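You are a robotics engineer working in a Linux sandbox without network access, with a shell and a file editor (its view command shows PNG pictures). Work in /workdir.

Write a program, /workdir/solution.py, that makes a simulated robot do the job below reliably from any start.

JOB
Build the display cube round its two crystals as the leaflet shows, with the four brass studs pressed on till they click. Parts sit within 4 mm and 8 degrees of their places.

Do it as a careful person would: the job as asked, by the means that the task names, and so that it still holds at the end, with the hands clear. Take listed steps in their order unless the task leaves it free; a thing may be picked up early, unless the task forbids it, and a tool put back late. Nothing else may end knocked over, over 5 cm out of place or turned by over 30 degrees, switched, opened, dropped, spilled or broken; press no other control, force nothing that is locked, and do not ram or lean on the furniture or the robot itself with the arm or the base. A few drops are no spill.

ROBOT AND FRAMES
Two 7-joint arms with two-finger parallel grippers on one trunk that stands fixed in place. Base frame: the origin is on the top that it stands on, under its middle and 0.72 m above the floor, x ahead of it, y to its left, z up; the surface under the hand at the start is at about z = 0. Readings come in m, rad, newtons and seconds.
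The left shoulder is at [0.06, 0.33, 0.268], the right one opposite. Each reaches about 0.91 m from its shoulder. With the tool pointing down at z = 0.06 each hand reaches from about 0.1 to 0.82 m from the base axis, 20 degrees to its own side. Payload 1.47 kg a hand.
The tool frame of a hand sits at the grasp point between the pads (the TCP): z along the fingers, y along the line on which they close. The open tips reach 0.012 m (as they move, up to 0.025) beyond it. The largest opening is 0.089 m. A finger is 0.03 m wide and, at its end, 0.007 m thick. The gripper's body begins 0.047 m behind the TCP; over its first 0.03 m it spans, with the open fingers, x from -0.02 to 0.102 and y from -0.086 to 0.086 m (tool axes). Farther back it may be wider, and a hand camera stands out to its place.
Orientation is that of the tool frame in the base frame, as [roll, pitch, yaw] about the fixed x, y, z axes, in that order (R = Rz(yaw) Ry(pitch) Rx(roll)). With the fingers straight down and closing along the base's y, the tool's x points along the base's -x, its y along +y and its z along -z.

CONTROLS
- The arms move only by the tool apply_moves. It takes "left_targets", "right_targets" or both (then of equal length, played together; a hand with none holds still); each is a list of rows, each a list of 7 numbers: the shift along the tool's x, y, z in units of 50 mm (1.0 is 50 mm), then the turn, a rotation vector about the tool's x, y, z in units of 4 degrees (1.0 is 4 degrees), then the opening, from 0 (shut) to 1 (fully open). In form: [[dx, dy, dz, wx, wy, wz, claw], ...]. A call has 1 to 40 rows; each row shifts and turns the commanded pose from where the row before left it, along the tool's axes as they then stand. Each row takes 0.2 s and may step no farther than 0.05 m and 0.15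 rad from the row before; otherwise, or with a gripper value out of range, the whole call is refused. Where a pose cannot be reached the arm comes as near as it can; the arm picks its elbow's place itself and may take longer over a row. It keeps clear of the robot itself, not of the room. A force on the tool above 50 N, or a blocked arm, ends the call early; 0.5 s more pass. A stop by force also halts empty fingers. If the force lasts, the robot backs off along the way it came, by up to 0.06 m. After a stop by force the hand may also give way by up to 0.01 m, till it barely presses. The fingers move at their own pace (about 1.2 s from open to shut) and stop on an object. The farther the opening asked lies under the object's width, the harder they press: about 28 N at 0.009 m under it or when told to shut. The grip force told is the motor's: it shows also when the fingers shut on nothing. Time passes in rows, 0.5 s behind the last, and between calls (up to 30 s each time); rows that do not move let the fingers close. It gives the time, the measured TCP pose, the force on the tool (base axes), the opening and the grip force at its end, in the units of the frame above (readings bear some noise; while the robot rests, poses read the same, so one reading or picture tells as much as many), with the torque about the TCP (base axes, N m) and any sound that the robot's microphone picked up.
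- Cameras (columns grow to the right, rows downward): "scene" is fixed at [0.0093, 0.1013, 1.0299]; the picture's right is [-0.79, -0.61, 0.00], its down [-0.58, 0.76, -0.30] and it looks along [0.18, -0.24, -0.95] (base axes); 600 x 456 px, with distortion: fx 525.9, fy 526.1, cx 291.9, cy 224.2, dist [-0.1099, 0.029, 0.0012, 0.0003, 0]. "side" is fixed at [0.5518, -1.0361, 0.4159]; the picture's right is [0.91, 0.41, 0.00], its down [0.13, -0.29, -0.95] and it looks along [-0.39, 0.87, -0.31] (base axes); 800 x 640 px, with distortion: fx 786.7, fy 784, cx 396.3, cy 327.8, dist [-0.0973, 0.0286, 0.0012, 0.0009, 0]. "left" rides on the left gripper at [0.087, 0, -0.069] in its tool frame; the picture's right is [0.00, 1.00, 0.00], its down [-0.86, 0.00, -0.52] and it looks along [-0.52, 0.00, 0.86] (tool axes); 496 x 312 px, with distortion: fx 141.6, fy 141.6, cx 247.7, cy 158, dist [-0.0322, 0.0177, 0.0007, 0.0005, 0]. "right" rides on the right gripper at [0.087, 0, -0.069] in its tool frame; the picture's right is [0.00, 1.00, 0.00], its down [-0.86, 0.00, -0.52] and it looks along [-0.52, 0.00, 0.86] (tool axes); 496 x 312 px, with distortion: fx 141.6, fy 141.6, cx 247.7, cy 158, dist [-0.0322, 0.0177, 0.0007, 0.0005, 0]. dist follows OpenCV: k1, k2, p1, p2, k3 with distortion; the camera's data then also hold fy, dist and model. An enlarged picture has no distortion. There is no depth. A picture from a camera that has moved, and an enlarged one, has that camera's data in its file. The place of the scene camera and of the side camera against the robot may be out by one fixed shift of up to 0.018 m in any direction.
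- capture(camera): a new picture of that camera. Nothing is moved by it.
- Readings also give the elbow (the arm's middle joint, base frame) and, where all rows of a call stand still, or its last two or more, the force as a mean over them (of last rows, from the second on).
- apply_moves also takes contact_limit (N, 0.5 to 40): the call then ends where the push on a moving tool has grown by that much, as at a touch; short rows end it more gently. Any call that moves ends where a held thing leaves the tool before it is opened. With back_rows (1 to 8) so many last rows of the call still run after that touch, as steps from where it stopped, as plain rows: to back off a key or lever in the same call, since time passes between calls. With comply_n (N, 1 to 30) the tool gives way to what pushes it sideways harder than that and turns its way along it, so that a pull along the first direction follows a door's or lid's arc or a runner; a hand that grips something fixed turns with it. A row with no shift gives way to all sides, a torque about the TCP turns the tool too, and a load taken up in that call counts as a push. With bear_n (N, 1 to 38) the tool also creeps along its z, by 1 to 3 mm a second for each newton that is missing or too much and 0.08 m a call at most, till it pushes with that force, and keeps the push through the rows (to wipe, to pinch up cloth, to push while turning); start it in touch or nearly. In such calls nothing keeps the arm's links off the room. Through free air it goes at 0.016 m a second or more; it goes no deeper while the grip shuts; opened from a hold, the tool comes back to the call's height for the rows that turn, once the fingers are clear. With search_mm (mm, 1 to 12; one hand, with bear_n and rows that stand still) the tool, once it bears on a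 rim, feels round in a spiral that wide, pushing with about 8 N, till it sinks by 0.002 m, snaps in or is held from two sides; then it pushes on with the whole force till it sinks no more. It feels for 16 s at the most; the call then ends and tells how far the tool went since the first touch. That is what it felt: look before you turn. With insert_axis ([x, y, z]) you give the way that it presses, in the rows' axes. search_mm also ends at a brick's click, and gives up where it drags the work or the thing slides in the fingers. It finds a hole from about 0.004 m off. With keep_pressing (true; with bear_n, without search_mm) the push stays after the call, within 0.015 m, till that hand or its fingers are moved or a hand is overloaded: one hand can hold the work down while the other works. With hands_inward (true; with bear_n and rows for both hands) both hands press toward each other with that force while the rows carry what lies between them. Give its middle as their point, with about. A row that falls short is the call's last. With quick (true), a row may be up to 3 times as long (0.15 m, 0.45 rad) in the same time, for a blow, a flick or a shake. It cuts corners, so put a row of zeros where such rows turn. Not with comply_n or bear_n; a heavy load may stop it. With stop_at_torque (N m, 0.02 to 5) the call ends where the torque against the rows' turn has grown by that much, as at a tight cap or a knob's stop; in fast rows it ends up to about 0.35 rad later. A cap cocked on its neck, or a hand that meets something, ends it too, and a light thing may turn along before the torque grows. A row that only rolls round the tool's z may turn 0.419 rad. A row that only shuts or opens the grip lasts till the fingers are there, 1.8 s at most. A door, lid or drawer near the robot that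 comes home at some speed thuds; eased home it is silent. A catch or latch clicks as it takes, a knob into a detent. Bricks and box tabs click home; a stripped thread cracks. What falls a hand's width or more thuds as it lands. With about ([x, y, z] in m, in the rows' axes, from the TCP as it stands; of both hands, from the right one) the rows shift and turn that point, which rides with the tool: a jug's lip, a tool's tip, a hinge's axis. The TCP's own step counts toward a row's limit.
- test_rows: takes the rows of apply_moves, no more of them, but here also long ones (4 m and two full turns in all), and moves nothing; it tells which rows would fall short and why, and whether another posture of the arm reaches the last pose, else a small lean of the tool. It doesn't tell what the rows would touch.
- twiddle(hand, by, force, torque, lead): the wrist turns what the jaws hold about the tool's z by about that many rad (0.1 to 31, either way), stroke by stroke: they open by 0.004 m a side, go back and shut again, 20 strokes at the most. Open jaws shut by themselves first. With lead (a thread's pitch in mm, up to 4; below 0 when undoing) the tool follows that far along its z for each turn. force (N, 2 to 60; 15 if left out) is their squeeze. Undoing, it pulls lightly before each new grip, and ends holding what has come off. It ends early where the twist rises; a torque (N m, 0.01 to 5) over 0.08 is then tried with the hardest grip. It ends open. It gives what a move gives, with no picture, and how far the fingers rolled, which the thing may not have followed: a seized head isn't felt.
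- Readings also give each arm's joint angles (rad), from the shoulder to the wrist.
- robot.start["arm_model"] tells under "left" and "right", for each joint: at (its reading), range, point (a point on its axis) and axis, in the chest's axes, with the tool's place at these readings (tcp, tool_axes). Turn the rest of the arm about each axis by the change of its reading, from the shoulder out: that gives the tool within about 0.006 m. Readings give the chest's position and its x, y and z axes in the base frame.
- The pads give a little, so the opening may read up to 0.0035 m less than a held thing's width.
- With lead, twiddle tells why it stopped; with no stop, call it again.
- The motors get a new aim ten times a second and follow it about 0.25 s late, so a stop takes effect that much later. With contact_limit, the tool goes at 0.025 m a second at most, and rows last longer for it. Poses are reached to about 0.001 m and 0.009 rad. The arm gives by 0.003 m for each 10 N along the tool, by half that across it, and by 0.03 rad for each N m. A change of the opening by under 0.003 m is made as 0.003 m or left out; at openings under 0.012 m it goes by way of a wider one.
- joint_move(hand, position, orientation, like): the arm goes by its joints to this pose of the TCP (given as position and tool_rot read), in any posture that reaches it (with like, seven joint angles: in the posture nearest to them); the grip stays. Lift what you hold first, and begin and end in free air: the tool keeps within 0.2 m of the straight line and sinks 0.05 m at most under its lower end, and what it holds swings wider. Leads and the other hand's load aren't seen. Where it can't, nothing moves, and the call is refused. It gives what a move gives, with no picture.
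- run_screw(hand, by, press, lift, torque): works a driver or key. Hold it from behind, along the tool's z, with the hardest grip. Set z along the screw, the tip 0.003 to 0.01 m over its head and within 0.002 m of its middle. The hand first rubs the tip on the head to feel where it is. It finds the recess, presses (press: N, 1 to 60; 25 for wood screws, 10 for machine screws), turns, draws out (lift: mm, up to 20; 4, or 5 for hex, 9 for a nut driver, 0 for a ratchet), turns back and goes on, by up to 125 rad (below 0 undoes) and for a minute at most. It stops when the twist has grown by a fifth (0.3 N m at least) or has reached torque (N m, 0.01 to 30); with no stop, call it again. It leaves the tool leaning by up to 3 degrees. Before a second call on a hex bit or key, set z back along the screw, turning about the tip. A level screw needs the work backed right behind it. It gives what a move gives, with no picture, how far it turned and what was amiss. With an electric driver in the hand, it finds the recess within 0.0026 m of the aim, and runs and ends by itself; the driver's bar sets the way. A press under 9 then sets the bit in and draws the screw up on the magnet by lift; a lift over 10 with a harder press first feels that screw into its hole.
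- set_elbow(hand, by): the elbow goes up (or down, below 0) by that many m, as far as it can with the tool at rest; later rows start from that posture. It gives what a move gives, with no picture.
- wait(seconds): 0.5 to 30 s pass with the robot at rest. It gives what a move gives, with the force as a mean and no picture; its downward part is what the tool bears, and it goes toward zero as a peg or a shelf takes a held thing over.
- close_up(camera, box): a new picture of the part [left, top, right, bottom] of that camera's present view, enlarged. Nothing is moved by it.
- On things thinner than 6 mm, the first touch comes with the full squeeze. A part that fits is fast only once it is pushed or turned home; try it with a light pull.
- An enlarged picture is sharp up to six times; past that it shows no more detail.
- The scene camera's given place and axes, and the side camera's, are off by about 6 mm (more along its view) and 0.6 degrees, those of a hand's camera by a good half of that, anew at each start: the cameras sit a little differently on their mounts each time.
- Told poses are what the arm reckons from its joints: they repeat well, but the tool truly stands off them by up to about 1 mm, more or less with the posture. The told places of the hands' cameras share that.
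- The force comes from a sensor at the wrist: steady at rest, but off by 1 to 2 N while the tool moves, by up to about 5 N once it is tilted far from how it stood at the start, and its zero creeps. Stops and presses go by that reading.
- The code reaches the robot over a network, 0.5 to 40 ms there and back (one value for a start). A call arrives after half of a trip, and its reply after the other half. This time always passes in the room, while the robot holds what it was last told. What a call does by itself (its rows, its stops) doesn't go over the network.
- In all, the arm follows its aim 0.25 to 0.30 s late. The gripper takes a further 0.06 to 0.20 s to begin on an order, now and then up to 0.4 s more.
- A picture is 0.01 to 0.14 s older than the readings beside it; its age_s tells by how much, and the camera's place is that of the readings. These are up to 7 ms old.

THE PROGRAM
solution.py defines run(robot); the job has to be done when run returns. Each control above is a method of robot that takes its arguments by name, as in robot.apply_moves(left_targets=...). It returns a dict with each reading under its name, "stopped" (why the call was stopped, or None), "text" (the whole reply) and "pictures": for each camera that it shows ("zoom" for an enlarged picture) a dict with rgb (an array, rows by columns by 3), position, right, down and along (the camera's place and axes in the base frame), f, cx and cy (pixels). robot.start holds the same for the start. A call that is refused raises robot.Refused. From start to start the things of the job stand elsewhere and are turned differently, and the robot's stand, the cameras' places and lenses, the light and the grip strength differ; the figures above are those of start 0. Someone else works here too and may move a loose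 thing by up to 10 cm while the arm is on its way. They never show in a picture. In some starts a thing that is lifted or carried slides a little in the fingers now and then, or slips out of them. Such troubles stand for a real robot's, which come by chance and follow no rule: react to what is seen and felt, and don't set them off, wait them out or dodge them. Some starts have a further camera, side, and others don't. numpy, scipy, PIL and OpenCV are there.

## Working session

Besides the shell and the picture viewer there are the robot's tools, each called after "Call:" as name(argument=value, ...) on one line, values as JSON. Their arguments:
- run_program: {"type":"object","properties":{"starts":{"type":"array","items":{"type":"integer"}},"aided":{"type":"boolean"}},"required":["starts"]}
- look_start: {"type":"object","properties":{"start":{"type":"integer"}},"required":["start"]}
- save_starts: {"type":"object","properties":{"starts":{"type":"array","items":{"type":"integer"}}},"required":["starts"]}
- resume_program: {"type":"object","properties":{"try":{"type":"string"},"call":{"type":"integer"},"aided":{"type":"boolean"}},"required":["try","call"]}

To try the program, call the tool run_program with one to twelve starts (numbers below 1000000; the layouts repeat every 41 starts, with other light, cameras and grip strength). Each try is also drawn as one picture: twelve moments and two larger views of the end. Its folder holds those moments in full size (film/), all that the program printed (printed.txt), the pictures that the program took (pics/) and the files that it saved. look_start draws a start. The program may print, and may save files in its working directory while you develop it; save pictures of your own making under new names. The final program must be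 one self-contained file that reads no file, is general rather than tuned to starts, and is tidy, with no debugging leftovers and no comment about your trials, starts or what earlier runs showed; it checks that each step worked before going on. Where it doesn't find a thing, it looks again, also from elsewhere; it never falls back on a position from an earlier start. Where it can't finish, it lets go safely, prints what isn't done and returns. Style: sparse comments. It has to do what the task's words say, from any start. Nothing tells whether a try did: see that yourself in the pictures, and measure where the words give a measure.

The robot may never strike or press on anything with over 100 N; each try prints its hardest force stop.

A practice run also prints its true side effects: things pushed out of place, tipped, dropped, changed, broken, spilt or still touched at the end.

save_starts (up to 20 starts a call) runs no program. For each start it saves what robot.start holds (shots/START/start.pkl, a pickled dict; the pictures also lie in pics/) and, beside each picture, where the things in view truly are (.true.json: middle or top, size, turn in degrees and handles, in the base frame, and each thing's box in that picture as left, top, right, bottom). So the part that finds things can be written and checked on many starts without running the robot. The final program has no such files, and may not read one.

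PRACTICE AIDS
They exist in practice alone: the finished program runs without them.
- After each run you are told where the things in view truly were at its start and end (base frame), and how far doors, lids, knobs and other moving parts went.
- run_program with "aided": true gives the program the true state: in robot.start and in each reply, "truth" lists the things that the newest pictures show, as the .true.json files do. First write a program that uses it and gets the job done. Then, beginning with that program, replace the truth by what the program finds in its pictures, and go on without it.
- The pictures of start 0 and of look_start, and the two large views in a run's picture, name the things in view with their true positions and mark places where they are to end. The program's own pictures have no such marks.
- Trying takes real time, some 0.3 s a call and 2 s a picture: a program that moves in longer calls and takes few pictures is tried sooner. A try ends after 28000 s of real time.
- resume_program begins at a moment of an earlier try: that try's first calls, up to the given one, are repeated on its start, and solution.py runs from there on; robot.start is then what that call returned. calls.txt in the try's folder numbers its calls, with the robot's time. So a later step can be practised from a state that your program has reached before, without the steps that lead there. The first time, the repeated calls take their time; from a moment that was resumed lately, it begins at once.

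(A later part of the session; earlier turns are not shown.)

```bash
cd /workdir && cat src/e_parts.py src/hh_find.py
```

```text
# ---------------------------------------------------------------- the kit

FLOOR, RIM = .018, .04  # heights of the plinth's top and of its channels
RING_X, RING_Y = .031, -.008
SIDE_X, BACK_Y, TAB_Y = .0782, .0555, .032
GLASS, PANE_HEIGHT, MIRROR_HEIGHT = .005, .1, .112
CLIP_BODY, CLIP_TOP = .016, .03
RACK_FLOOR = .01
SLOTS = [flat(0, .1, np.pi / 2, RACK_FLOOR), flat(-.04, -.05, 0, RACK_FLOOR), flat(.04, -.05, 0, RACK_FLOOR)]
LEAFLET = frame((0, -.0955, 0), rot([1.08, 0, 0]))  # its face: x across, y up the page


def plinth_shape():
    slab = brick(.199, .135, 0, FLOOR)
    channels = [brick(.012, .0976, FLOOR, RIM, x=x) for x in (-SIDE_X, SIDE_X)]
    channels.append(brick(.1366, .012, FLOOR, RIM, y=BACK_Y))
    edges = slab.edges("any", lowest=1)[:4] + [e for c in channels for e in loop(c.rings[1], "bright")]
    for x in (-RING_X, RING_X):
        edges += loop(circle(.0172, .0251, x, RING_Y), "bright") + loop(circle(.0135, .0251, x, RING_Y), "bright", -1)
    return Shape(channels + [slab], edges, .0031)


def crystal_shape(cue, *profile):
    body = turned(*profile)
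    return Shape([body, turned((.0125, 0), (.0125, .009))], body.edges(cue, lowest=1), .002)


def stud_shape():
    body = turned((.00615, 0), (.008, .0021), (.008, .011), (.0055, .0157))
    return Shape([body], body.edges("warm") + loop(body.rings[-1], "any"), .0012)


def clip_shape():
    body = brick(.0132, .02, 0, CLIP_BODY)
    pin = turned((.0025, CLIP_BODY), (.0025, .026), (.0008, CLIP_TOP))
    return Shape([body, pin], body.edges("any", lowest=1) + loop(body.rings[1], "any") + pin.edges("any", lowest=3)
                 + loop(circle(.0008, CLIP_TOP, n=8), "any"), .001)


def pane_shape(length, height, tabs_at=(), whole=False):
    tabs = [Solid(oblong(GLASS, .012, height, y=y), oblong(GLASS, .012, .1076, y=y), oblong(.003, .01, .1088, y=y))
            for y in tabs_at]
    pane = brick(GLASS, length, 0 if whole else .024, height)
    edges = [e for tab in tabs for e in tab.edges("teal", lowest=1)]
    if whole:
        return Shape(tabs, edges + pane.edges("teal"), .003, [pane])
    edges += loop(pane.rings[1], "teal")
    return Shape(tabs, edges + pane.edges("teal", lowest=2), .002, [pane]) if tabs else Shape([pane], edges, .0025)


def foot_shape(kind):
    pane = brick(GLASS, kind.body[0][1], 0, MIRROR_HEIGHT if kind is MIRROR else PANE_HEIGHT)
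    return Shape([pane], pane.edges("teal"), .004, least=12)


def top_shape():
    pane, knob = brick(.188, .104, 0, GLASS), turned((.008, GLASS), (.01, .01), (.01, .025), (.008, .027))
    edges = pane.edges("teal") + loop(knob.rings[-1], "any")
    edges += [e for x in (-.078, .078) for y in (-TAB_Y, TAB_Y) for e in loop(circle(.0061, GLASS, x, y), "bright", -1)]
    return Shape([knob], edges, .004, [pane])


def rack_shape():
    board = brick(.19, .26, 0, RACK_FLOOR)
    rims = [put(T, oblong(GLASS, *size)) for T, size in zip(SLOTS, ((.13, MIRROR_HEIGHT), *[(.09, PANE_HEIGHT)] * 2))]
    return Shape([board], board.edges("warm") + [e for rim in rims for e in loop(rim, "teal")], .006)


def leaflet_shape():
    page, normal = put(LEAFLET, oblong(.421, .299, 0, y=.1495)), LEAFLET[:3, 2]
    edges = [(a, b, normal, normal, np.cross(b - a, normal), False, "any") for a, b in zip(page, np.roll(page, -1, 0))]
    return Shape([], edges, .012, [Solid(oblong(.42, .193, 0), oblong(.42, .01, .265, y=.05))])


class Kind:
    """body: boxes as size x, size y, from z, to z, rounding; depth: how far the part sinks into its place."""

    def __init__(self, name, shape, body, count=1, depth=0.0, grips=(), spare_grips=()):
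        self.name, self.shape, self.body, self.count = name, shape, body, count
        self.depth, self.grips, self.spare_grips = depth, grips, spare_grips
        self.height = max(b[3] for b in body)
        self.radius = max(np.hypot(b[0] / 2 - b[4], b[1] / 2 - b[4]) + b[4] for b in body)
        self.round = body[0][4] > 0
        self.upright_pane = self.height > .1 > self.radius
        self.lift = max(self.height + (.035 if self.upright_pane else .015), .06)
        self.tilts = (0, .25, -.25, .5) if self.upright_pane else (0, .2, -.2)
        self.base, self.forms, self.lean = self, [self], 0.0

    def may_lie(self, cue, middle, rests, marks=()):
        """Adds the ways in which it rests after a fall (lean and roll, in degrees), as kinds with the foot toward x."""
        body, *others = self.shape.solids
        edges = [*body.edges(cue, not self.round), *(e for solid in others for e in solid.edges("any")), *marks]
        for lean, roll in np.radians(rests):
            R = rot([0, -lean, 0]) @ rz(roll)
            T = frame((middle * np.sin(lean), 0, -(self.shape.corners @ R[2]).min()), R)
            shape = Shape([solid.tipped(T) for solid in self.shape.solids], tipped(T, edges), .0012)
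            (x, y, z), inverted = np.abs(shape.corners).max(0), lean > 3
            grip = Grip(None if inverted else ALONG, 2 * y, .0015, put(T, middle * UP)[2], middle < .01)
            form = Kind(self.name, shape, [(2 * x, 2 * y, 0, z, y * inverted)], grips=[grip])
            form.base, form.lean, form.lift = self, lean, self.lift
            self.forms.append(form)

    def balls(self):
        grids = [np.meshgrid(*[np.linspace(a, b, int((b - a) / .02) + 2)
                               for a, b in ((-x / 2 + r / 2, x / 2 - r / 2), (-y / 2 + r / 2, y / 2 - r / 2),
                                            (z0 + .004, z1))], [.0085]) for x, y, z0, z1, r in self.body]
        return np.vstack([np.stack(g, -1).reshape(-1, 4) for g in grids])


# The hand's yaw on the part (None for any), the part's width there, heights of the finger tips and the grip's middle,
# whether that is always at the fingers' far corner, and how far a tilted hand stays short of the part's middle.
Grip = namedtuple("Grip", "yaw width tips hold corner short", defaults=[False, 0.0])
ACROSS, ALONG = np.pi / 2, 0.0

PLINTH = Kind("plinth", plinth_shape(), [(.2, .136, 0, FLOOR, 0)])
CUBE = Kind("cube", PLINTH.shape, [(.188, .124, 0, .16, 0)])
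RACK = Kind("rack", rack_shape(), [(.19, .26, 0, RACK_FLOOR, 0)])
SHEET = Kind("leaflet", leaflet_shape(), [(.42, .193, 0, .265, 0)])
TALL = Kind("tall crystal", crystal_shape("purple", (.01285, .009), (.0144, .0306), (.0122, .0514), (.001, .0697)),
            [(.029, .029, 0, .07, .0145)], 1, .007, [Grip(None, .0285, .016, .033)])
SQUAT = Kind("squat crystal", crystal_shape("warm", (.012, .0093), (.0188, .0212), (.0187, .0315), (.009, .0426)),
             [(.038, .038, 0, .043, .019)], 1, .007, [Grip(None, .0375, .013, .028)])
MIRROR = Kind("mirror", pane_shape(.13, MIRROR_HEIGHT), [(GLASS, .13, 0, MIRROR_HEIGHT, 0)], 1, .02,
              [Grip(ACROSS, GLASS, .076, .096)])
SIDE = Kind("side pane", pane_shape(.09, PANE_HEIGHT, (-TAB_Y, TAB_Y)), [(GLASS, .09, 0, .109, 0)], 2, .022,
            [Grip(ACROSS, GLASS, .066, .086)])
CLIP = Kind("clip", clip_shape(), [(.0132, .02, 0, CLIP_BODY, 0), (.005, .005, 0, CLIP_TOP, .0025)], 4, .009,
            [Grip(ACROSS, .0132, .003, .01), Grip(ALONG, .02, .003, .01)],
            [Grip(None, .005, .018, .024), *[Grip(ACROSS, .0132, .003, .01, short=d) for d in (.008, .011)]])
TOP = Kind("top pane", top_shape(), [(.188, .104, 0, GLASS, 0), (.02, .02, 0, .027, .01)], 1, .014,
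           [Grip(ACROSS, .022, .008, .018)], [Grip(None, .022, .008, .018)])
STUD = Kind("stud", stud_shape(), [(.016, .016, 0, .016, .008)], 4, .009, [Grip(None, .016, .0025, .009)])
TABS = Grip(ALONG, 2 * TAB_Y + .012, -RIM, .104)
LYING = copy(SIDE)  # a side pane that has fallen: only the tabs, both at once, fit between the fingers
LYING.shape, LYING.grips = pane_shape(.09, PANE_HEIGHT, (-TAB_Y, TAB_Y), whole=True), [TABS]
LYING.tilts = (-.6, -.75, -.45, -.9, -1.05, -.3, np.pi / 2, -np.pi / 2)
TALL.may_lie("purple", .033, [(86, 0), (96, 0)])
SQUAT.may_lie("warm", .026, [(73, 0), (90, 0), (131, 0), (180, 0)])
CLIP.may_lie("any", .008, [(90, 0), (90, 90)])
STUD.may_lie("warm", .0065, [(49, 0), (90, 0), (118, 0), (180, 0)],
             loop(circle(.0055, .0157), "any")
             + tipped(frame(R=rot([np.pi, 0, 0])), loop(circle(.0033, 0), "bright", -1)))


class Part:
    def __init__(self, kind, pose):
        self.kind, self.pose = kind, pose
        self.placed = False

    @property
    def at(self):
        return self.pose[:3, 3]

    def corners(self):
        return put(self.pose, self.kind.shape.corners)

    def blocks(self):
        T = self.pose
        if self.kind is SHEET:
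            return [block(T @ LEAFLET, (0, .14, -.076), (.43, .33, .16))]
        blocks = [block(T, (0, 0, (z0 + z1) / 2), (x, y, z1 - z0), r) for x, y, z0, z1, r in self.kind.body]
        if self.kind is PLINTH:
            blocks += [block(T, (x, 0, RIM / 2), (.012, .097, RIM)) for x in (-SIDE_X, SIDE_X)]
            blocks += [block(T, (0, BACK_Y, RIM / 2), (.136, .012, RIM))]
            blocks += [drum(T @ flat(x, RING_Y), 0, .025, .0172) for x in (-RING_X, RING_X)]
        if self.kind is RACK:
            blocks += [block(T @ slot, (0, 0, 0), (.019, y, .036)) for slot, y in zip(SLOTS, (.146, .106, .106))]
        return blocks


def grasp(grip, yaw, tilt):
    """The tool's pose in the part's frame; a tilted hand takes a low part nearer to the fingers' lower corner."""
    R = down(yaw, tilt)
    if grip is TABS:
        corner = vec(.0015 * np.sign(R[0, 2]), 0, PANE_HEIGHT + .0005 + min(.004 * np.tan(abs(tilt)), .03))
        return frame(corner - R @ vec(.015 * np.sign(tilt), 0, tip_of(grip.width)), R)
    aside = .009 * (1 if grip.corner else np.clip(tilt / .5, -1, 1) * (grip.hold - grip.tips < .014))
    back = (grip.hold - grip.tips - (.015 - abs(aside)) * np.sin(abs(tilt))) / np.cos(tilt)
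    middle = grip.hold * UP - grip.short * unit(R[:, 2] * [1, 1, 0]) * (tilt != 0)
    return frame(middle - R @ vec(-aside, 0, tip_of(grip.width) - back), R)


# ---------------------------------------------------------------- looking round

BIG, PANES, SMALL = (PLINTH, RACK, TOP), (MIRROR, SIDE), (TALL, SQUAT, STUD, CLIP)


class Finder(Mover):
    tours = -1

    def look(self, view, table=None):
        return Look(view, self.blinds(view), table)

    def first_look(self):
        """Finds the leaflet, which marks out the work place."""
        looks = [self.look(View(self.robot.start["pictures"][a.name], a)) for a in self.arms]
        looks.append(self.look(View(self.robot.start["pictures"]["scene"])))
        ahead = norm((GRID[..., :2] - [.3, 0]) / [.4, .8]) < 1
        plinth = scan(PLINTH, looks, ahead, 1)[0][1]
        found = [sweep(SHEET.shape, [look.view for look in looks], pose, (.1, .03), .01, np.radians(range(-8, 9, 2)))
                 for _, pose in scan(SHEET, looks, ahead & (norm(GRID - plinth[:3, 3]) < .6), 3)]
        self.parts.append(Part(SHEET, max(found, key=lambda f: f[0])[1]))

    def in_view(self, view, cells, posture=None):
        """Which of these places on the table the camera shows well."""
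        eye = view.T[:3, 3]
        seen = view.inside(view.pixels(cells), 8) & (norm(cells - eye) < 1.6 * eye[2])
        seen &= in_sight(view, cells, self.blinds(view, posture) + [0, 0, 0, .012])
        for part in self.parts:
            if part.kind.height > .06 and not self.holder(part):
                seen &= ~part.kind.shape.bulk.hides(put(inv(part.pose), cells), put(inv(part.pose), eye))
        return seen

    def next_outlook(self, cells, wanted, used):
        """The arm and posture whose camera shows most of what is wanted, from a place not used yet."""
        sheet, best = self.the(SHEET).pose @ flat(*vec(.045, .04) * [0, 1, -1][self.tours % 3]), (0.0, None, None)
        for arm in self.arms:
            spots = [put(sheet, [x, y, .38]) for x in np.arange(-.3, .5, .13) for y in (-.24, -.36, -.48, -.6)]
            spots = [p for p in spots if .18 < norm(p[:2] - arm.kin.shoulder[:2]) < .56
                     and all(norm(p - eye) > .05 for eye in used)]
            turns = [down(yaw_of(sheet) + k * np.pi / 2, .8) for k in range(4)]
            goals = [frame(p - R @ arm.eye[:3, 3], R) for p in spots for R in turns]
            tried = set()
            for i, q, cost in self.space(arm, .02).postures(goals, arm.q):
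                if i not in tried:
                    tried.add(i)
                    gain = wanted @ self.in_view(arm.camera_at(goals[i]), cells, q) / (1.5 + cost)
                    best = max(best, (gain, arm, q), key=lambda b: b[0])
        return best[1:]

    def look_round(self, near=None):
        """Pictures of the work place from one outlook after another: the whole view and its enlarged parts."""
        x, y = np.meshgrid(np.arange(-.42, .56, .025), np.arange(-.68, -.04, .025))
        cells = put(self.the(SHEET).pose, np.c_[x.ravel(), y.ravel(), np.full(x.size, .005)])
        cells = cells[np.min([distance(b, cells) for b in self.stand + self.the(SHEET).blocks()], 0) > 0]
        wanted, used = np.where(cells[:, 0] > -.02, 1.0, .2), []
        if near is not None:
            wanted *= np.where(norm(cells[:, :2] - near[:2]) < .14, 1, .03)
        for arm in self.arms:
            self.rise(arm)
        self.tours += 1
        for _ in range(9):
            arm, posture = self.next_outlook(cells, wanted, used)
            if arm is None:
                return
            used.append(put(arm.kin.fk(posture), arm.eye[:3, 3]))
            try:
                self.travel(arm, posture)
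            except NoWay:
                continue
            whole = self.look(arm.view())
            seen = self.in_view(whole.view, cells)
            uv, size, tiles = whole.view.pixels(cells), whole.view.size * .36, []
            least = .02 * (wanted @ seen)
            for corner in np.stack(np.meshgrid(*[[0, .32, .64]] * 2), -1).reshape(-1, 2) * whole.view.size:
                inside = seen & ((uv > corner + 2) & (uv < corner + size - 2)).all(1)
                if wanted @ inside > least:
                    tiles.append(self.look(arm.view([*map(float, corner), *map(float, corner + size)]), whole.table))
            around = whole.view.pixels(round_about(np.vstack([cells, cells + .03 * UP]), .015))
            wanted[seen] *= np.where(whole.view.inside(around).reshape(8, -1).all(0), .15, .7)[seen]
            log("outlook", arm.name, mm(whole.view.T), len(tiles), (wanted > .5).sum(), arm.reply["time"])  # DEBUG
            yield whole, tiles

    def work_zone(self, points):
        x, y, _ = np.moveaxis(put(inv(self.the(SHEET).pose), points), -1, 0)
        return (x > -.5) & (x < .58) & (y > -.75) & (y < .06) & (points[..., 0] > -.09)

    def spot_big(self, kind, whole, tiles):
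        views = [tile.view for tile in tiles]
        turns = [a + b for a in (-6, -3, 0, 3, 6) for b in range(0, 360, {PLINTH: 180, RACK: 90, TOP: 360}[kind])]
        last = [(.5, p.pose) for p in self.lost if p.kind is kind]
        for score, pose in scan(kind, [whole], self.work_zone(GRID), 2) + last:
            if score > .25:
                seen = align(kind, views, pose, .036, .004, turns)
                yield seen._replace(merit=seen.merit * np.sqrt(score))

    def spot_panes(self, rack, tiles):
        """The panes that stand in the slots of a rack at this pose."""
        for kind, slot in zip((MIRROR, SIDE, SIDE), SLOTS):
            seen = align(kind, [tile.view for tile in tiles], rack @ slot, .01, .002, (-2, 0, 2))
            if seen.merit > .2:
                yield seen._replace(pose=rack @ slot)

    def spot_small(self, tile):
        view = tile.view
        bare = view.open & (tile.fine(self.work_zone(tile.ground)) > .5)
        for part in self.parts:
            if part.placed or part.kind.base not in SMALL:
                bare &= ~silhouette(view, part.kind.shape.bodies, part.pose, .003)
        for kind, blob, middle in tile.blobs(bare):
            at = view.on_level(middle, .55 * kind.height)[0]
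            seen = align(kind, [view], flat(*at[:2]), .008, .001, [0] if kind.round else range(0, 180, 10))
            shape = silhouette(view, kind.shape.solids, seen.pose)
            if shape.any() and bare[shape].mean() > .75 and blob[shape].mean() > .22:
                yield seen._replace(merit=seen.merit * shape[blob].mean() ** 2)

    def spot_fallen(self, kind, tile):
        """Where this kind may lie, any way up: on the table or on one of the big parts."""
        view = tile.view
        for under in [None] + [p for p in self.parts if p.kind in BIG and not self.holder(p)]:
            if under is None:
                z, bare = 0.0, tile.fine(self.work_zone(tile.ground)) > .5
                covers = [(p.kind.shape.bodies, p.pose) for p in self.parts]
            else:
                z = under.at[2] + SURFACE[under.kind]
                layer = brick(*under.kind.body[0][:2], 0, .015)
                bare = silhouette(view, [layer], moved(under.pose, SURFACE[under.kind] * UP))
                covers = [([s for s in p.kind.shape.solids if s.rings[..., 2].max() > SURFACE.get(p.kind, 0)], p.pose)
                          for p in self.parts]
            for solids, pose in covers:
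                bare &= ~silhouette(view, solids, pose, .002)
            bare &= view.open
            for tint, blob, middle in tile.blobs(bare, z) if bare.sum() > 400 else ():
                if tint is kind or {tint, kind} == {STUD, SQUAT}:
                    for form in kind.forms:
                        at = view.on_level(middle, z + form.height / 2)[0]
                        seen = align(form, [view], flat(*at[:2], 0, z), .008, .002)
                        shape = silhouette(view, form.shape.solids, seen.pose)
                        yield seen._replace(merit=seen.merit * shape[blob].mean() * min(4 * blob[shape].mean(), 1))

    def screens(self, without=None):
        return [(s, p.pose) for p in self.parts if p.placed and p is not without for s in p.kind.shape.solids] + [
            (s, a.T @ a.load.pose) for a in self.arms if a.load and a.load.part is not without
            for s in a.load.part.kind.shape.solids]

    def close_views(self, kind, pose):
        """Enlarged pictures, from two sides, of where such a part may be."""
        points = round_about(put(pose, kind.shape.corners), .025)
        at, back = points.mean(0), .075 + max(kind.radius, kind.height / 2)
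        goals = [frame(at - R @ vec(0, 0, back + rise), R) for rise in (0, .05, .11, .17)
                 for tilt in (.1, .45, -.2) for R in [down(yaw, tilt) for yaw in self.yaws(None)]]
        views, screens = [], self.screens()
        for arm in sorted(self.builders, key=lambda a: norm(a.T[:3, 3] - at)):
            eyes = np.array([put(goal, arm.eye[:3, 3]) for goal in goals])
            usable = np.array([not any(s.hides(put(inv(T), [at]), put(inv(T), eye)) for s, T in screens)
                               for eye in eyes])
            space = Space(arm, self.obstacles(), MAX_GAP, margin=.012, other=self.resting(arm.other))
            while len(views) < 2:
                for view in views:
                    usable &= norm(unit(eyes - at) - unit(view.T[:3, 3] - at)) > .55
                found = [(cost + .012 * i, q) for i, q, cost in space.postures(goals, arm.q) if usable[i]]
                if not found:
                    break
                self.send(arm, min(found, key=lambda f: f[0])[1])
                views.append(arm.zoom(points))
        return views

    def examine(self, kind, pose):
        """Looks closely for a part that rests near pose, any way up; tells whether it is there."""
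        views, screens = self.close_views(kind, pose), self.screens()
        if not views:
            return False
        if kind is TOP:
            found = [align(TOP, views, moved(pose, rise * UP), .03, .003, range(-20, 21, 2), screens)
                     for rise in (0, .007, .014)]
            start, give = max(found, key=lambda s: s.merit).pose, (.004, .004, .004, .08, .08, .04)
            pose, quality = fit(TOP.shape, views, start, give, (.006, .004, .002, .001), screens)
            found = [Sighting(quality - .2, TOP, pose)]
        else:
            found = [align_in_each(form, views, pose, None if kind in SMALL else [0], screens) for form in kind.forms]
        merit, form, pose = max(found, key=lambda s: s.merit * (1 if s.kind.lean else .75))
        log("  examine", kind.name, [(round(np.degrees(s.kind.lean)), round(float(s.merit), 2)) for s in found], mm(pose), terr(form, pose))  # DEBUG
        [snap("examine " + kind.name, view, (form.shape, pose)) for view in views]  # DEBUG
        there = merit > .3 and all(norm(pose[:3, 3] - p.at) > .012 for p in self.every(kind))
        self.parts += [Part(form, pose)] * int(there)
        return there

    def search(self, kind, outlooks):
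        """Examines each spot where the pictures may show such a small part, till none is missing."""
        tried = [p.at for p in self.parts if p.kind.base in SMALL]
        for _, tiles in outlooks:
            keep("look_%d" % max(a.reply["time"] for a in self.arms), [_, *tiles])  # DEBUG
            guesses = [guess for tile in tiles for guess in self.spot_fallen(kind, tile)]
            for merit, _, pose in sorted(guesses, key=lambda s: -s.merit):
                if merit > .2 and all(norm(pose[:3, 3] - at) > .016 for at in tried):
                    log("  guess", round(merit, 2), round(np.degrees(_.lean)), mm(pose), terr(_, pose))  # DEBUG
                    tried.append(pose[:3, 3])
                    if self.examine(kind, pose) and not self.missing([kind]):
                        return

    def without_glass(self, view):
        """Shuts the leaflet and the panes that are accounted for out of a picture."""
        for part in self.parts:
            if part.kind.base in (*PANES, TOP, SHEET):
                view.open &= ~silhouette(view, part.kind.shape.bodies, part.pose, .003)
        return view

    def search_lying(self, view, near):
        """Examines the spot where this picture may show a fallen side pane."""
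        score, pose = seek_lying([self.without_glass(view)], near, .2, self.rng)
        log("  guess lying", round(score, 2), mm(pose))  # DEBUG
        views = [self.without_glass(v) for v in self.close_views(LYING, pose)] if score > .65 else []
        if views:
            _, pose = seek_lying(views, put(pose, PANE_HEIGHT / 2 * UP), .03, self.rng)
            pose, quality = fit(LYING.shape, views, pose, [.004] * 3 + [.06] * 3, (.005, .003, .002, .001))
            log("  examine lying", round(_, 2), round(quality, 2), mm(pose), terr(LYING, pose), put(pose, LYING.shape.corners)[:, 2].min().round(4))  # DEBUG
            [snap("examine lying", v, (LYING.shape, pose)) for v in views]  # DEBUG
            self.parts += [Part(LYING, pose)] * int(quality > .5 and lean_of(pose) > .12)

    def missing(self, kinds):
        return [kind for kind in kinds if len(self.every(kind)) < kind.count]

    def adopt(self, sightings, least):
        """Takes the best sightings for parts, as long as they are short of the kit and stand free."""
        for merit, kind, pose in sorted(sightings, key=lambda s: -s.merit):
            log("   seen", kind.name, round(merit, 2), mm(pose)) if merit > .12 and self.lost and kind is self.lost[0].kind else 0  # DEBUG
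            rivals = [p for p in self.parts if (p.kind.base in SMALL) == (kind in SMALL)]
            gaps = [.04 if kind not in SMALL else .028 if p.kind is kind else .018 for p in rivals]
            free = all(norm(pose[:3, 3] - p.at) > gap for p, gap in zip(rivals, gaps))
            if merit > least and free and self.missing([kind]):
                self.parts.append(Part(kind, pose))

    def renew_rack(self, outlooks):
        """Finds the rack together with the panes that are still in it."""
        out = sum(p.placed or p.kind is LYING or bool(self.holder(p)) for p in self.parts if p.kind.base in PANES)
        found = []
        for whole, tiles in outlooks:
            for rack in self.spot_big(RACK, whole, tiles):
                panes = list(self.spot_panes(rack.pose, tiles))
                found += [(rack.merit + sum(p.merit for p in panes), [rack, *panes])] * (len(panes) + out == len(SLOTS))
        if found:
            self.parts = [p for p in self.parts if p.placed or self.holder(p) or p.kind not in (RACK, *PANES)]
            self.parts += [Part(s.kind, s.pose) for s in max(found, key=lambda f: f[0])[1]]

    def recognise(self, outlooks, fresh):
        """Adds the missing parts that these pictures show."""
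        self.adopt([s for kind in self.missing((PLINTH, TOP)) for o in fresh for s in self.spot_big(kind, *o)], .18)
        if self.missing(PANES):
            self.renew_rack(fresh)
        if self.missing(SMALL) and not self.missing(BIG):
            self.adopt([s for _, tiles in outlooks for tile in tiles for s in self.spot_small(tile)], .28)

    def survey(self, kinds, tour, outlooks):
        """Goes on with the tour, keeping its pictures; tells whether all parts of these kinds are then found."""
        while self.missing(kinds) and (outlook := next(tour, None)):
            outlooks.append(outlook)
            keep("look_%d" % self.arms[0].other.reply["time"] + "_%d" % self.arms[0].reply["time"], [outlook[0], *outlook[1]]) if self.lost or len(outlooks) > 4 else 0  # DEBUG
            self.recognise(outlooks, [outlook])
            if self.lost and self.missing([SIDE]):
                self.search_lying(outlook[0].view, self.lost[0].at)
        return not self.missing(kinds)

    def review(self, outlooks):
        """Goes through the pictures again, now that the cameras' mounts are known."""
        sheet, known = self.the(SHEET), self.parts
        views = [tile.view for _, tiles in outlooks for tile in tiles]
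        pose, quality = fit(SHEET.shape, views, sheet.pose, (.01, .01, 1e-5, 1e-5, 1e-5, .02), (.015, .01, .006))
        log("leaflet", mm(sheet.pose), mm(pose), quality)  # DEBUG
        sheet.pose = pose if quality > .5 else sheet.pose
        self.parts = [sheet, self.the(PLINTH)]
        self.recognise(outlooks, outlooks)
        if self.missing(BIG + PANES):
            self.parts = [p for p in known if p.kind not in SMALL]
            self.recognise(outlooks, [])

    def look_for(self, kind, near=None):
        for near in (near, near, None):
            if kind in SMALL:
                self.search(kind, self.look_round(near))
            else:
                self.survey([kind], self.look_round(near), [])
            if not self.missing([kind]):
                return
        raise Trouble(f"can't find the {kind.name}")

    def find_again(self, hints):
        """Finds the first of the lost parts, trying these poses before looking round."""
        part, kind = self.lost[0], self.lost[0].kind.base
        self.parts = [p for p in self.parts if p is not part]
        for arm in self.arms:
            self.rise(arm)
        if not any(self.examine(kind, pose) for pose in hints):
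            self.look_for(kind, part.at)
        if kind is PLINTH:
            found = self.the(PLINTH)
            self.parts[self.parts.index(found)] = part
            self.shift(part, found.pose)
        del self.lost[0]

    def prepare(self):
        self.first_look()
        for _ in range(4):
            self.parts, self.builders = [self.the(SHEET)], []
            tour, outlooks = self.look_round(), []
            if not self.survey(BIG + PANES, tour, outlooks):
                continue
            log("surveyed", *[p.kind.name[:2] + terr(p.kind, p.pose)[:-3] for p in self.parts])  # DEBUG
            try:
                for arm in self.arms:
                    self.calibrate(arm)
            except (Lost, NoWay):
                log("LOST", __import__("sys").exc_info()[1])  # DEBUG
                continue
            self.review(outlooks)
            self.survey(SMALL, tour, outlooks)
            for kind in self.missing(SMALL):
                self.search(kind, outlooks)
            log("reviewed", *[p.kind.name[:2] + terr(p.kind, p.pose)[:-3] for p in self.parts])  # DEBUG
            return
        raise Trouble("the plinth, the rack and the panes can't all be made out")
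```

```bash
cd /workdir && cat ly3.py; diff -r src_bak4 src | head -150; ls runs | tail -8
```

```text
from off import *
import glob,re,pickle
def case(run,n,second=False):
    s=int(run.split('start')[1]); b=bench(s%41,Job)
    for a in b.arms: a.q=b.resting(a)
    pl=places(b); v=sv(run,n); pose=v.poses[0]
    for k,T in pl[:3]:
        p=b.every(k)[0]; p.pose,p.placed=T,True
    sides=sorted(b.every(SIDE),key=lambda p:norm(p.at-pl[3][1][:3,3]))
    sides[0].kind,sides[0].pose=LYING,pose
    if second: sides[1].pose,sides[1].placed=pl[3][1],True
    return b,sides[0],pl[4 if second else 3][1]
CASES=[('035_start148',48),('035_start53',57),('035_start3',43),('035_start3',56),('035_start9',43)]
if __name__=='__main__':
  for run,n in CASES:
    b,p,T=case(run,n,True); print(run,mm(p.pose))
    for tilt in LYING.tilts:
        o=[]
        for a in b.arms:
            things=b.obstacles(p,-1); tools=np.array([p.pose@grasp(TABS,y,tilt) for y in (0,np.pi)])
            sp=Space(a,things,MAX_GAP,margin=.0015,other=b.resting(a.other)); k=np.argmin(tools[:,2,2])
            hr=sp.hand_room(tools)[k]
            pts=sp.hand_points(tools)[k]; d=np.array([distance(t,pts)-sp.hand[:,3] for t in things]); i,j=np.unravel_index(d.argmin(),d.shape)
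            if not o: o.append('room %.1f ball %s %s thing %s floor %.1f'%(hr*1e3,j,(sp.hand[j]*1e3).round(),(things[i][1]*2e3).round(),(pts[:,2]-sp.hand[:,3]).min()*1e3))
            o.append('%s post %d place %s'%(a.name[0],len(sp.postures(tools[[k]],a.q)),bool(b.way(a,p,T,TABS,[0,np.pi],tilt,TIGHT))))
        print('  %.2f'%tilt,*o)
diff -r src_bak4/d_view.py src/d_view.py
67c67,68
<         return {"teal": -90 * red, "purple": 45 * (red + blue), "warm": 70 * (red - blue)}[cue][..., None]
---
>         a, b = {"teal": (-90, 0), "green": (-90, -54), "purple": (45, 45), "warm": (70, -70)}[cue]
>         return (a * red + b * blue)[..., None]
diff -r src_bak4/dbg.py src/dbg.py
24c24,25
< MISHAP={}  # DEBUG
---
> MISHAP={'side pane':(1,0)}  # DEBUG
> CUT=5  # DEBUG
diff -r src_bak4/e_parts.py src/e_parts.py
42c42
< def pane_shape(length, height, tabs_at=()):
---
> def pane_shape(length, height, tabs_at=(), whole=False):
45,46c45,49
<     pane = brick(GLASS, length, .024, height)
<     edges = [e for tab in tabs for e in tab.edges("teal", lowest=1)] + loop(pane.rings[1], "teal")
---
>     pane = brick(GLASS, length, 0 if whole else .024, height)
>     edges = [e for tab in tabs for e in tab.edges("teal", lowest=1)]
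>     if whole:
>         return Shape(tabs, edges + pane.edges("teal"), .003, [pane])
>     edges += loop(pane.rings[1], "teal")
131a135,138
> TABS = Grip(ALONG, 2 * TAB_Y + .012, -RIM, .104)
> LYING = copy(SIDE)  # a side pane that has fallen: only the tabs, both at once, fit between the fingers
> LYING.shape, LYING.grips = pane_shape(.09, PANE_HEIGHT, (-TAB_Y, TAB_Y), whole=True), [TABS]
> LYING.tilts = (-.6, -.75, -.45, -.9, -1.05, -.3, np.pi / 2, -np.pi / 2)
168a176,178
>     if grip is TABS:
>         corner = vec(.0015 * np.sign(R[0, 2]), 0, PANE_HEIGHT + .0005 + min(.004 * np.tan(abs(tilt)), .03))
>         return frame(corner - R @ vec(.015 * np.sign(tilt), 0, tip_of(grip.width)), R)
diff -r src_bak4/f_world.py src/f_world.py
109c109
<         for tilt in STEEP if relay or level == AWKWARD else kind.tilts:
---
>         for tilt in STEEP if relay or (level == AWKWARD and kind is not LYING) else kind.tilts:
diff -r src_bak4/g_see.py src/g_see.py
163a164,192
> def seek_lying(views, near, reach, rng):
>     """A random search, in all six freedoms, for a side pane: a patch that is greener than what lies round it."""
>     middle, steps = PANE_HEIGHT / 2, np.linspace(-1, 1, 7)
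>     rim = vec(*[(0, y * .045, t * .04, 0, y, 0) for y in (-1, 1) for t in steps],
>               *[(0, t * (.02 if z > 0 else .036), z * middle, 0, 0, z) for z in (-1, 1) for t in steps])
>     tabs = np.outer([-1, 1] * 2, [0, TAB_Y, 0]) + [0, 0, middle + .0045]
>     corners = LYING.shape.corners - middle * UP
>     count = 20000
>     R = rot(rng.normal(0, [.4, .4, 0], (count, 3))) @ rot(np.outer(rng.uniform(0, 2 * np.pi, count), UP)) @ rot([0, 1.57, 0])
>     p = near + rng.uniform(-reach, reach, (count, 3))
>     p[:, 2] = rng.uniform(0, .015, count) - (R[:, 2] @ corners.T).min(1)
>     greens = [cv2.GaussianBlur(view.layer("green"), (0, 0), 1) for view in views]
>     for width in np.geomspace(.02, .003, 20):
>         pairs = [np.vstack([rim[:, :3] + s * width * rim[:, 3:], tabs * [1, .5 - s / 2, 1]]) for s in (-1, 1)]
>         points, scores = np.einsum("nij,skj->snki", R, vec(*pairs)) + p[:, None], 0
>         for view, green in zip(views, greens):
>             uv = view.pixels(points)
>             u, v = np.moveaxis(np.clip(uv.round(), 0, view.size - 1).astype(int), -1, 0)
>             step = np.clip((green[v[0], u[0]] - green[v[1], u[1]]) / 8, -1, np.r_[np.ones(len(rim)), [3] * len(tabs)])
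>             scores += (step * view.inside(uv).all(0)).mean(1) / len(views)
>         lowest = p[:, 2] + (R[:, 2] @ corners.T).min(1)
>         best = np.argsort(-scores + 20 * np.maximum(np.abs(lowest - .015) - .017, 0))[:100]
>         found, score = frame(p[best[0]], R[best[0]]) @ frame(-middle * UP), scores[best[0]]
>         quarters = np.outer(rng.choice(4, 2000, p=[.7, .1, .1, .1]), [np.pi / 2, 0, 0])
>         R = np.repeat(R[best], 20, 0) @ rot(quarters) @ rot(rng.normal(0, 9 * width, (2000, 3)))
>         p = np.repeat(p[best], 20, 0) + rng.normal(0, .35 * width, (2000, 3))
>     return score, found
> 
> 
diff -r src_bak4/hh_find.py src/hh_find.py
200a201,219
>     def without_glass(self, view):
>         """Shuts the leaflet and the panes that are accounted for out of a picture."""
>         for part in self.parts:
>             if part.kind.base in (*PANES, TOP, SHEET):
>                 view.open &= ~silhouette(view, part.kind.shape.bodies, part.pose, .003)
>         return view
> 
>     def search_lying(self, view, near):
>         """Examines the spot where this picture may show a fallen side pane."""
>         score, pose = seek_lying([self.without_glass(view)], near, .2, self.rng)
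>         log("  guess lying", round(score, 2), mm(pose))  # DEBUG
>         views = [self.without_glass(v) for v in self.close_views(LYING, pose)] if score > .65 else []
>         if views:
>             _, pose = seek_lying(views, put(pose, PANE_HEIGHT / 2 * UP), .03, self.rng)
>             pose, quality = fit(LYING.shape, views, pose, [.004] * 3 + [.06] * 3, (.005, .003, .002, .001))
>             log("  examine lying", round(_, 2), round(quality, 2), mm(pose), terr(LYING, pose), put(pose, LYING.shape.corners)[:, 2].min().round(4))  # DEBUG
>             [snap("examine lying", v, (LYING.shape, pose)) for v in views]  # DEBUG
>             self.parts += [Part(LYING, pose)] * int(quality > .5 and lean_of(pose) > .12)
> 
216c235
<         out = sum(p.placed or self.holder(p) is not None for p in self.parts if p.kind in PANES)
---
>         out = sum(p.placed or p.kind is LYING or bool(self.holder(p)) for p in self.parts if p.kind.base in PANES)
239a259,260
>             if self.lost and self.missing([SIDE]):
>                 self.search_lying(outlook[0].view, self.lost[0].at)
diff -r src_bak4/i_job.py src/i_job.py
26a27,28
>         if kind is LYING:
>             reach, turns, give = 0, [0], (.0007, .003, .003, .03, .007, .007)
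91a94,95
>         if load.part.kind is LYING:
>             return self.check_swing(arm)
113a118,131
>     @staticmethod
>     def check_swing(arm):
>         """Measures a pane that hangs by its tabs and may have swung about them; tells whether it was seen."""
>         shape, pose, hinge = LYING.shape, arm.T @ arm.load.pose, frame(TABS.hold * UP)
>         view = arm.zoom(round_about(put(pose, shape.corners), .04))
>         starts = [pose @ hinge @ frame(R=rot([0, swing, 0])) @ inv(hinge) for swing in np.linspace(-.6, .6, 61)]
>         _, seen = max((sweep(shape, [view], start, .002, .001, axes=(1, 2)) for start in starts), key=lambda f: f[0])
>         seen, quality = fit(shape, [view], seen, (.002, .0005, .002, .01, .02, .01))
>         snap("swing", view, (shape, seen))  # DEBUG
>         log("  swing", mm(inv(pose) @ seen), round(quality, 2), terr(LYING, seen))  # DEBUG
>         if quality > .5:
>             arm.load.pose = inv(arm.T) @ seen
>         return quality > .5
> 
364c382
<         part.pose = moved(part.pose, (place.pose()[2, 3] - part.at[2]) * UP)
---
>         part.kind, part.pose = place.kind, moved(part.pose, (place.pose()[2, 3] - part.at[2]) * UP)
427c445,446
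<         loose = sorted((p for p in self.every(place.kind) if not p.placed), key=lambda p: norm(p.at - target[:3, 3]))
---
>         loose = [p for p in self.every(place.kind) if not p.placed]
>         loose.sort(key=lambda p: (p.kind is not LYING, norm(p.at - target[:3, 3])))
476a496
>         self.places = self.places[:CUT]  # DEBUG
034_start154
034_start155
034_start158
034_start159
035_start148
035_start3
035_start53
035_start9
```

```bash
cd /workdir && cat src_bak4/a_kin.py $(LC_ALL=C ls src_bak4/[b-k]*_*.py) | grep -v '# DEBUG$' > solution.py && python3 lint.py solution.py; wc -l solution.py; cp solution.py final_a.py; python3 -c "import solution" && echo ok
```

```text
unused sweep score 804
unused sweep count 804
unused def run
2326 solution.py
ok
```

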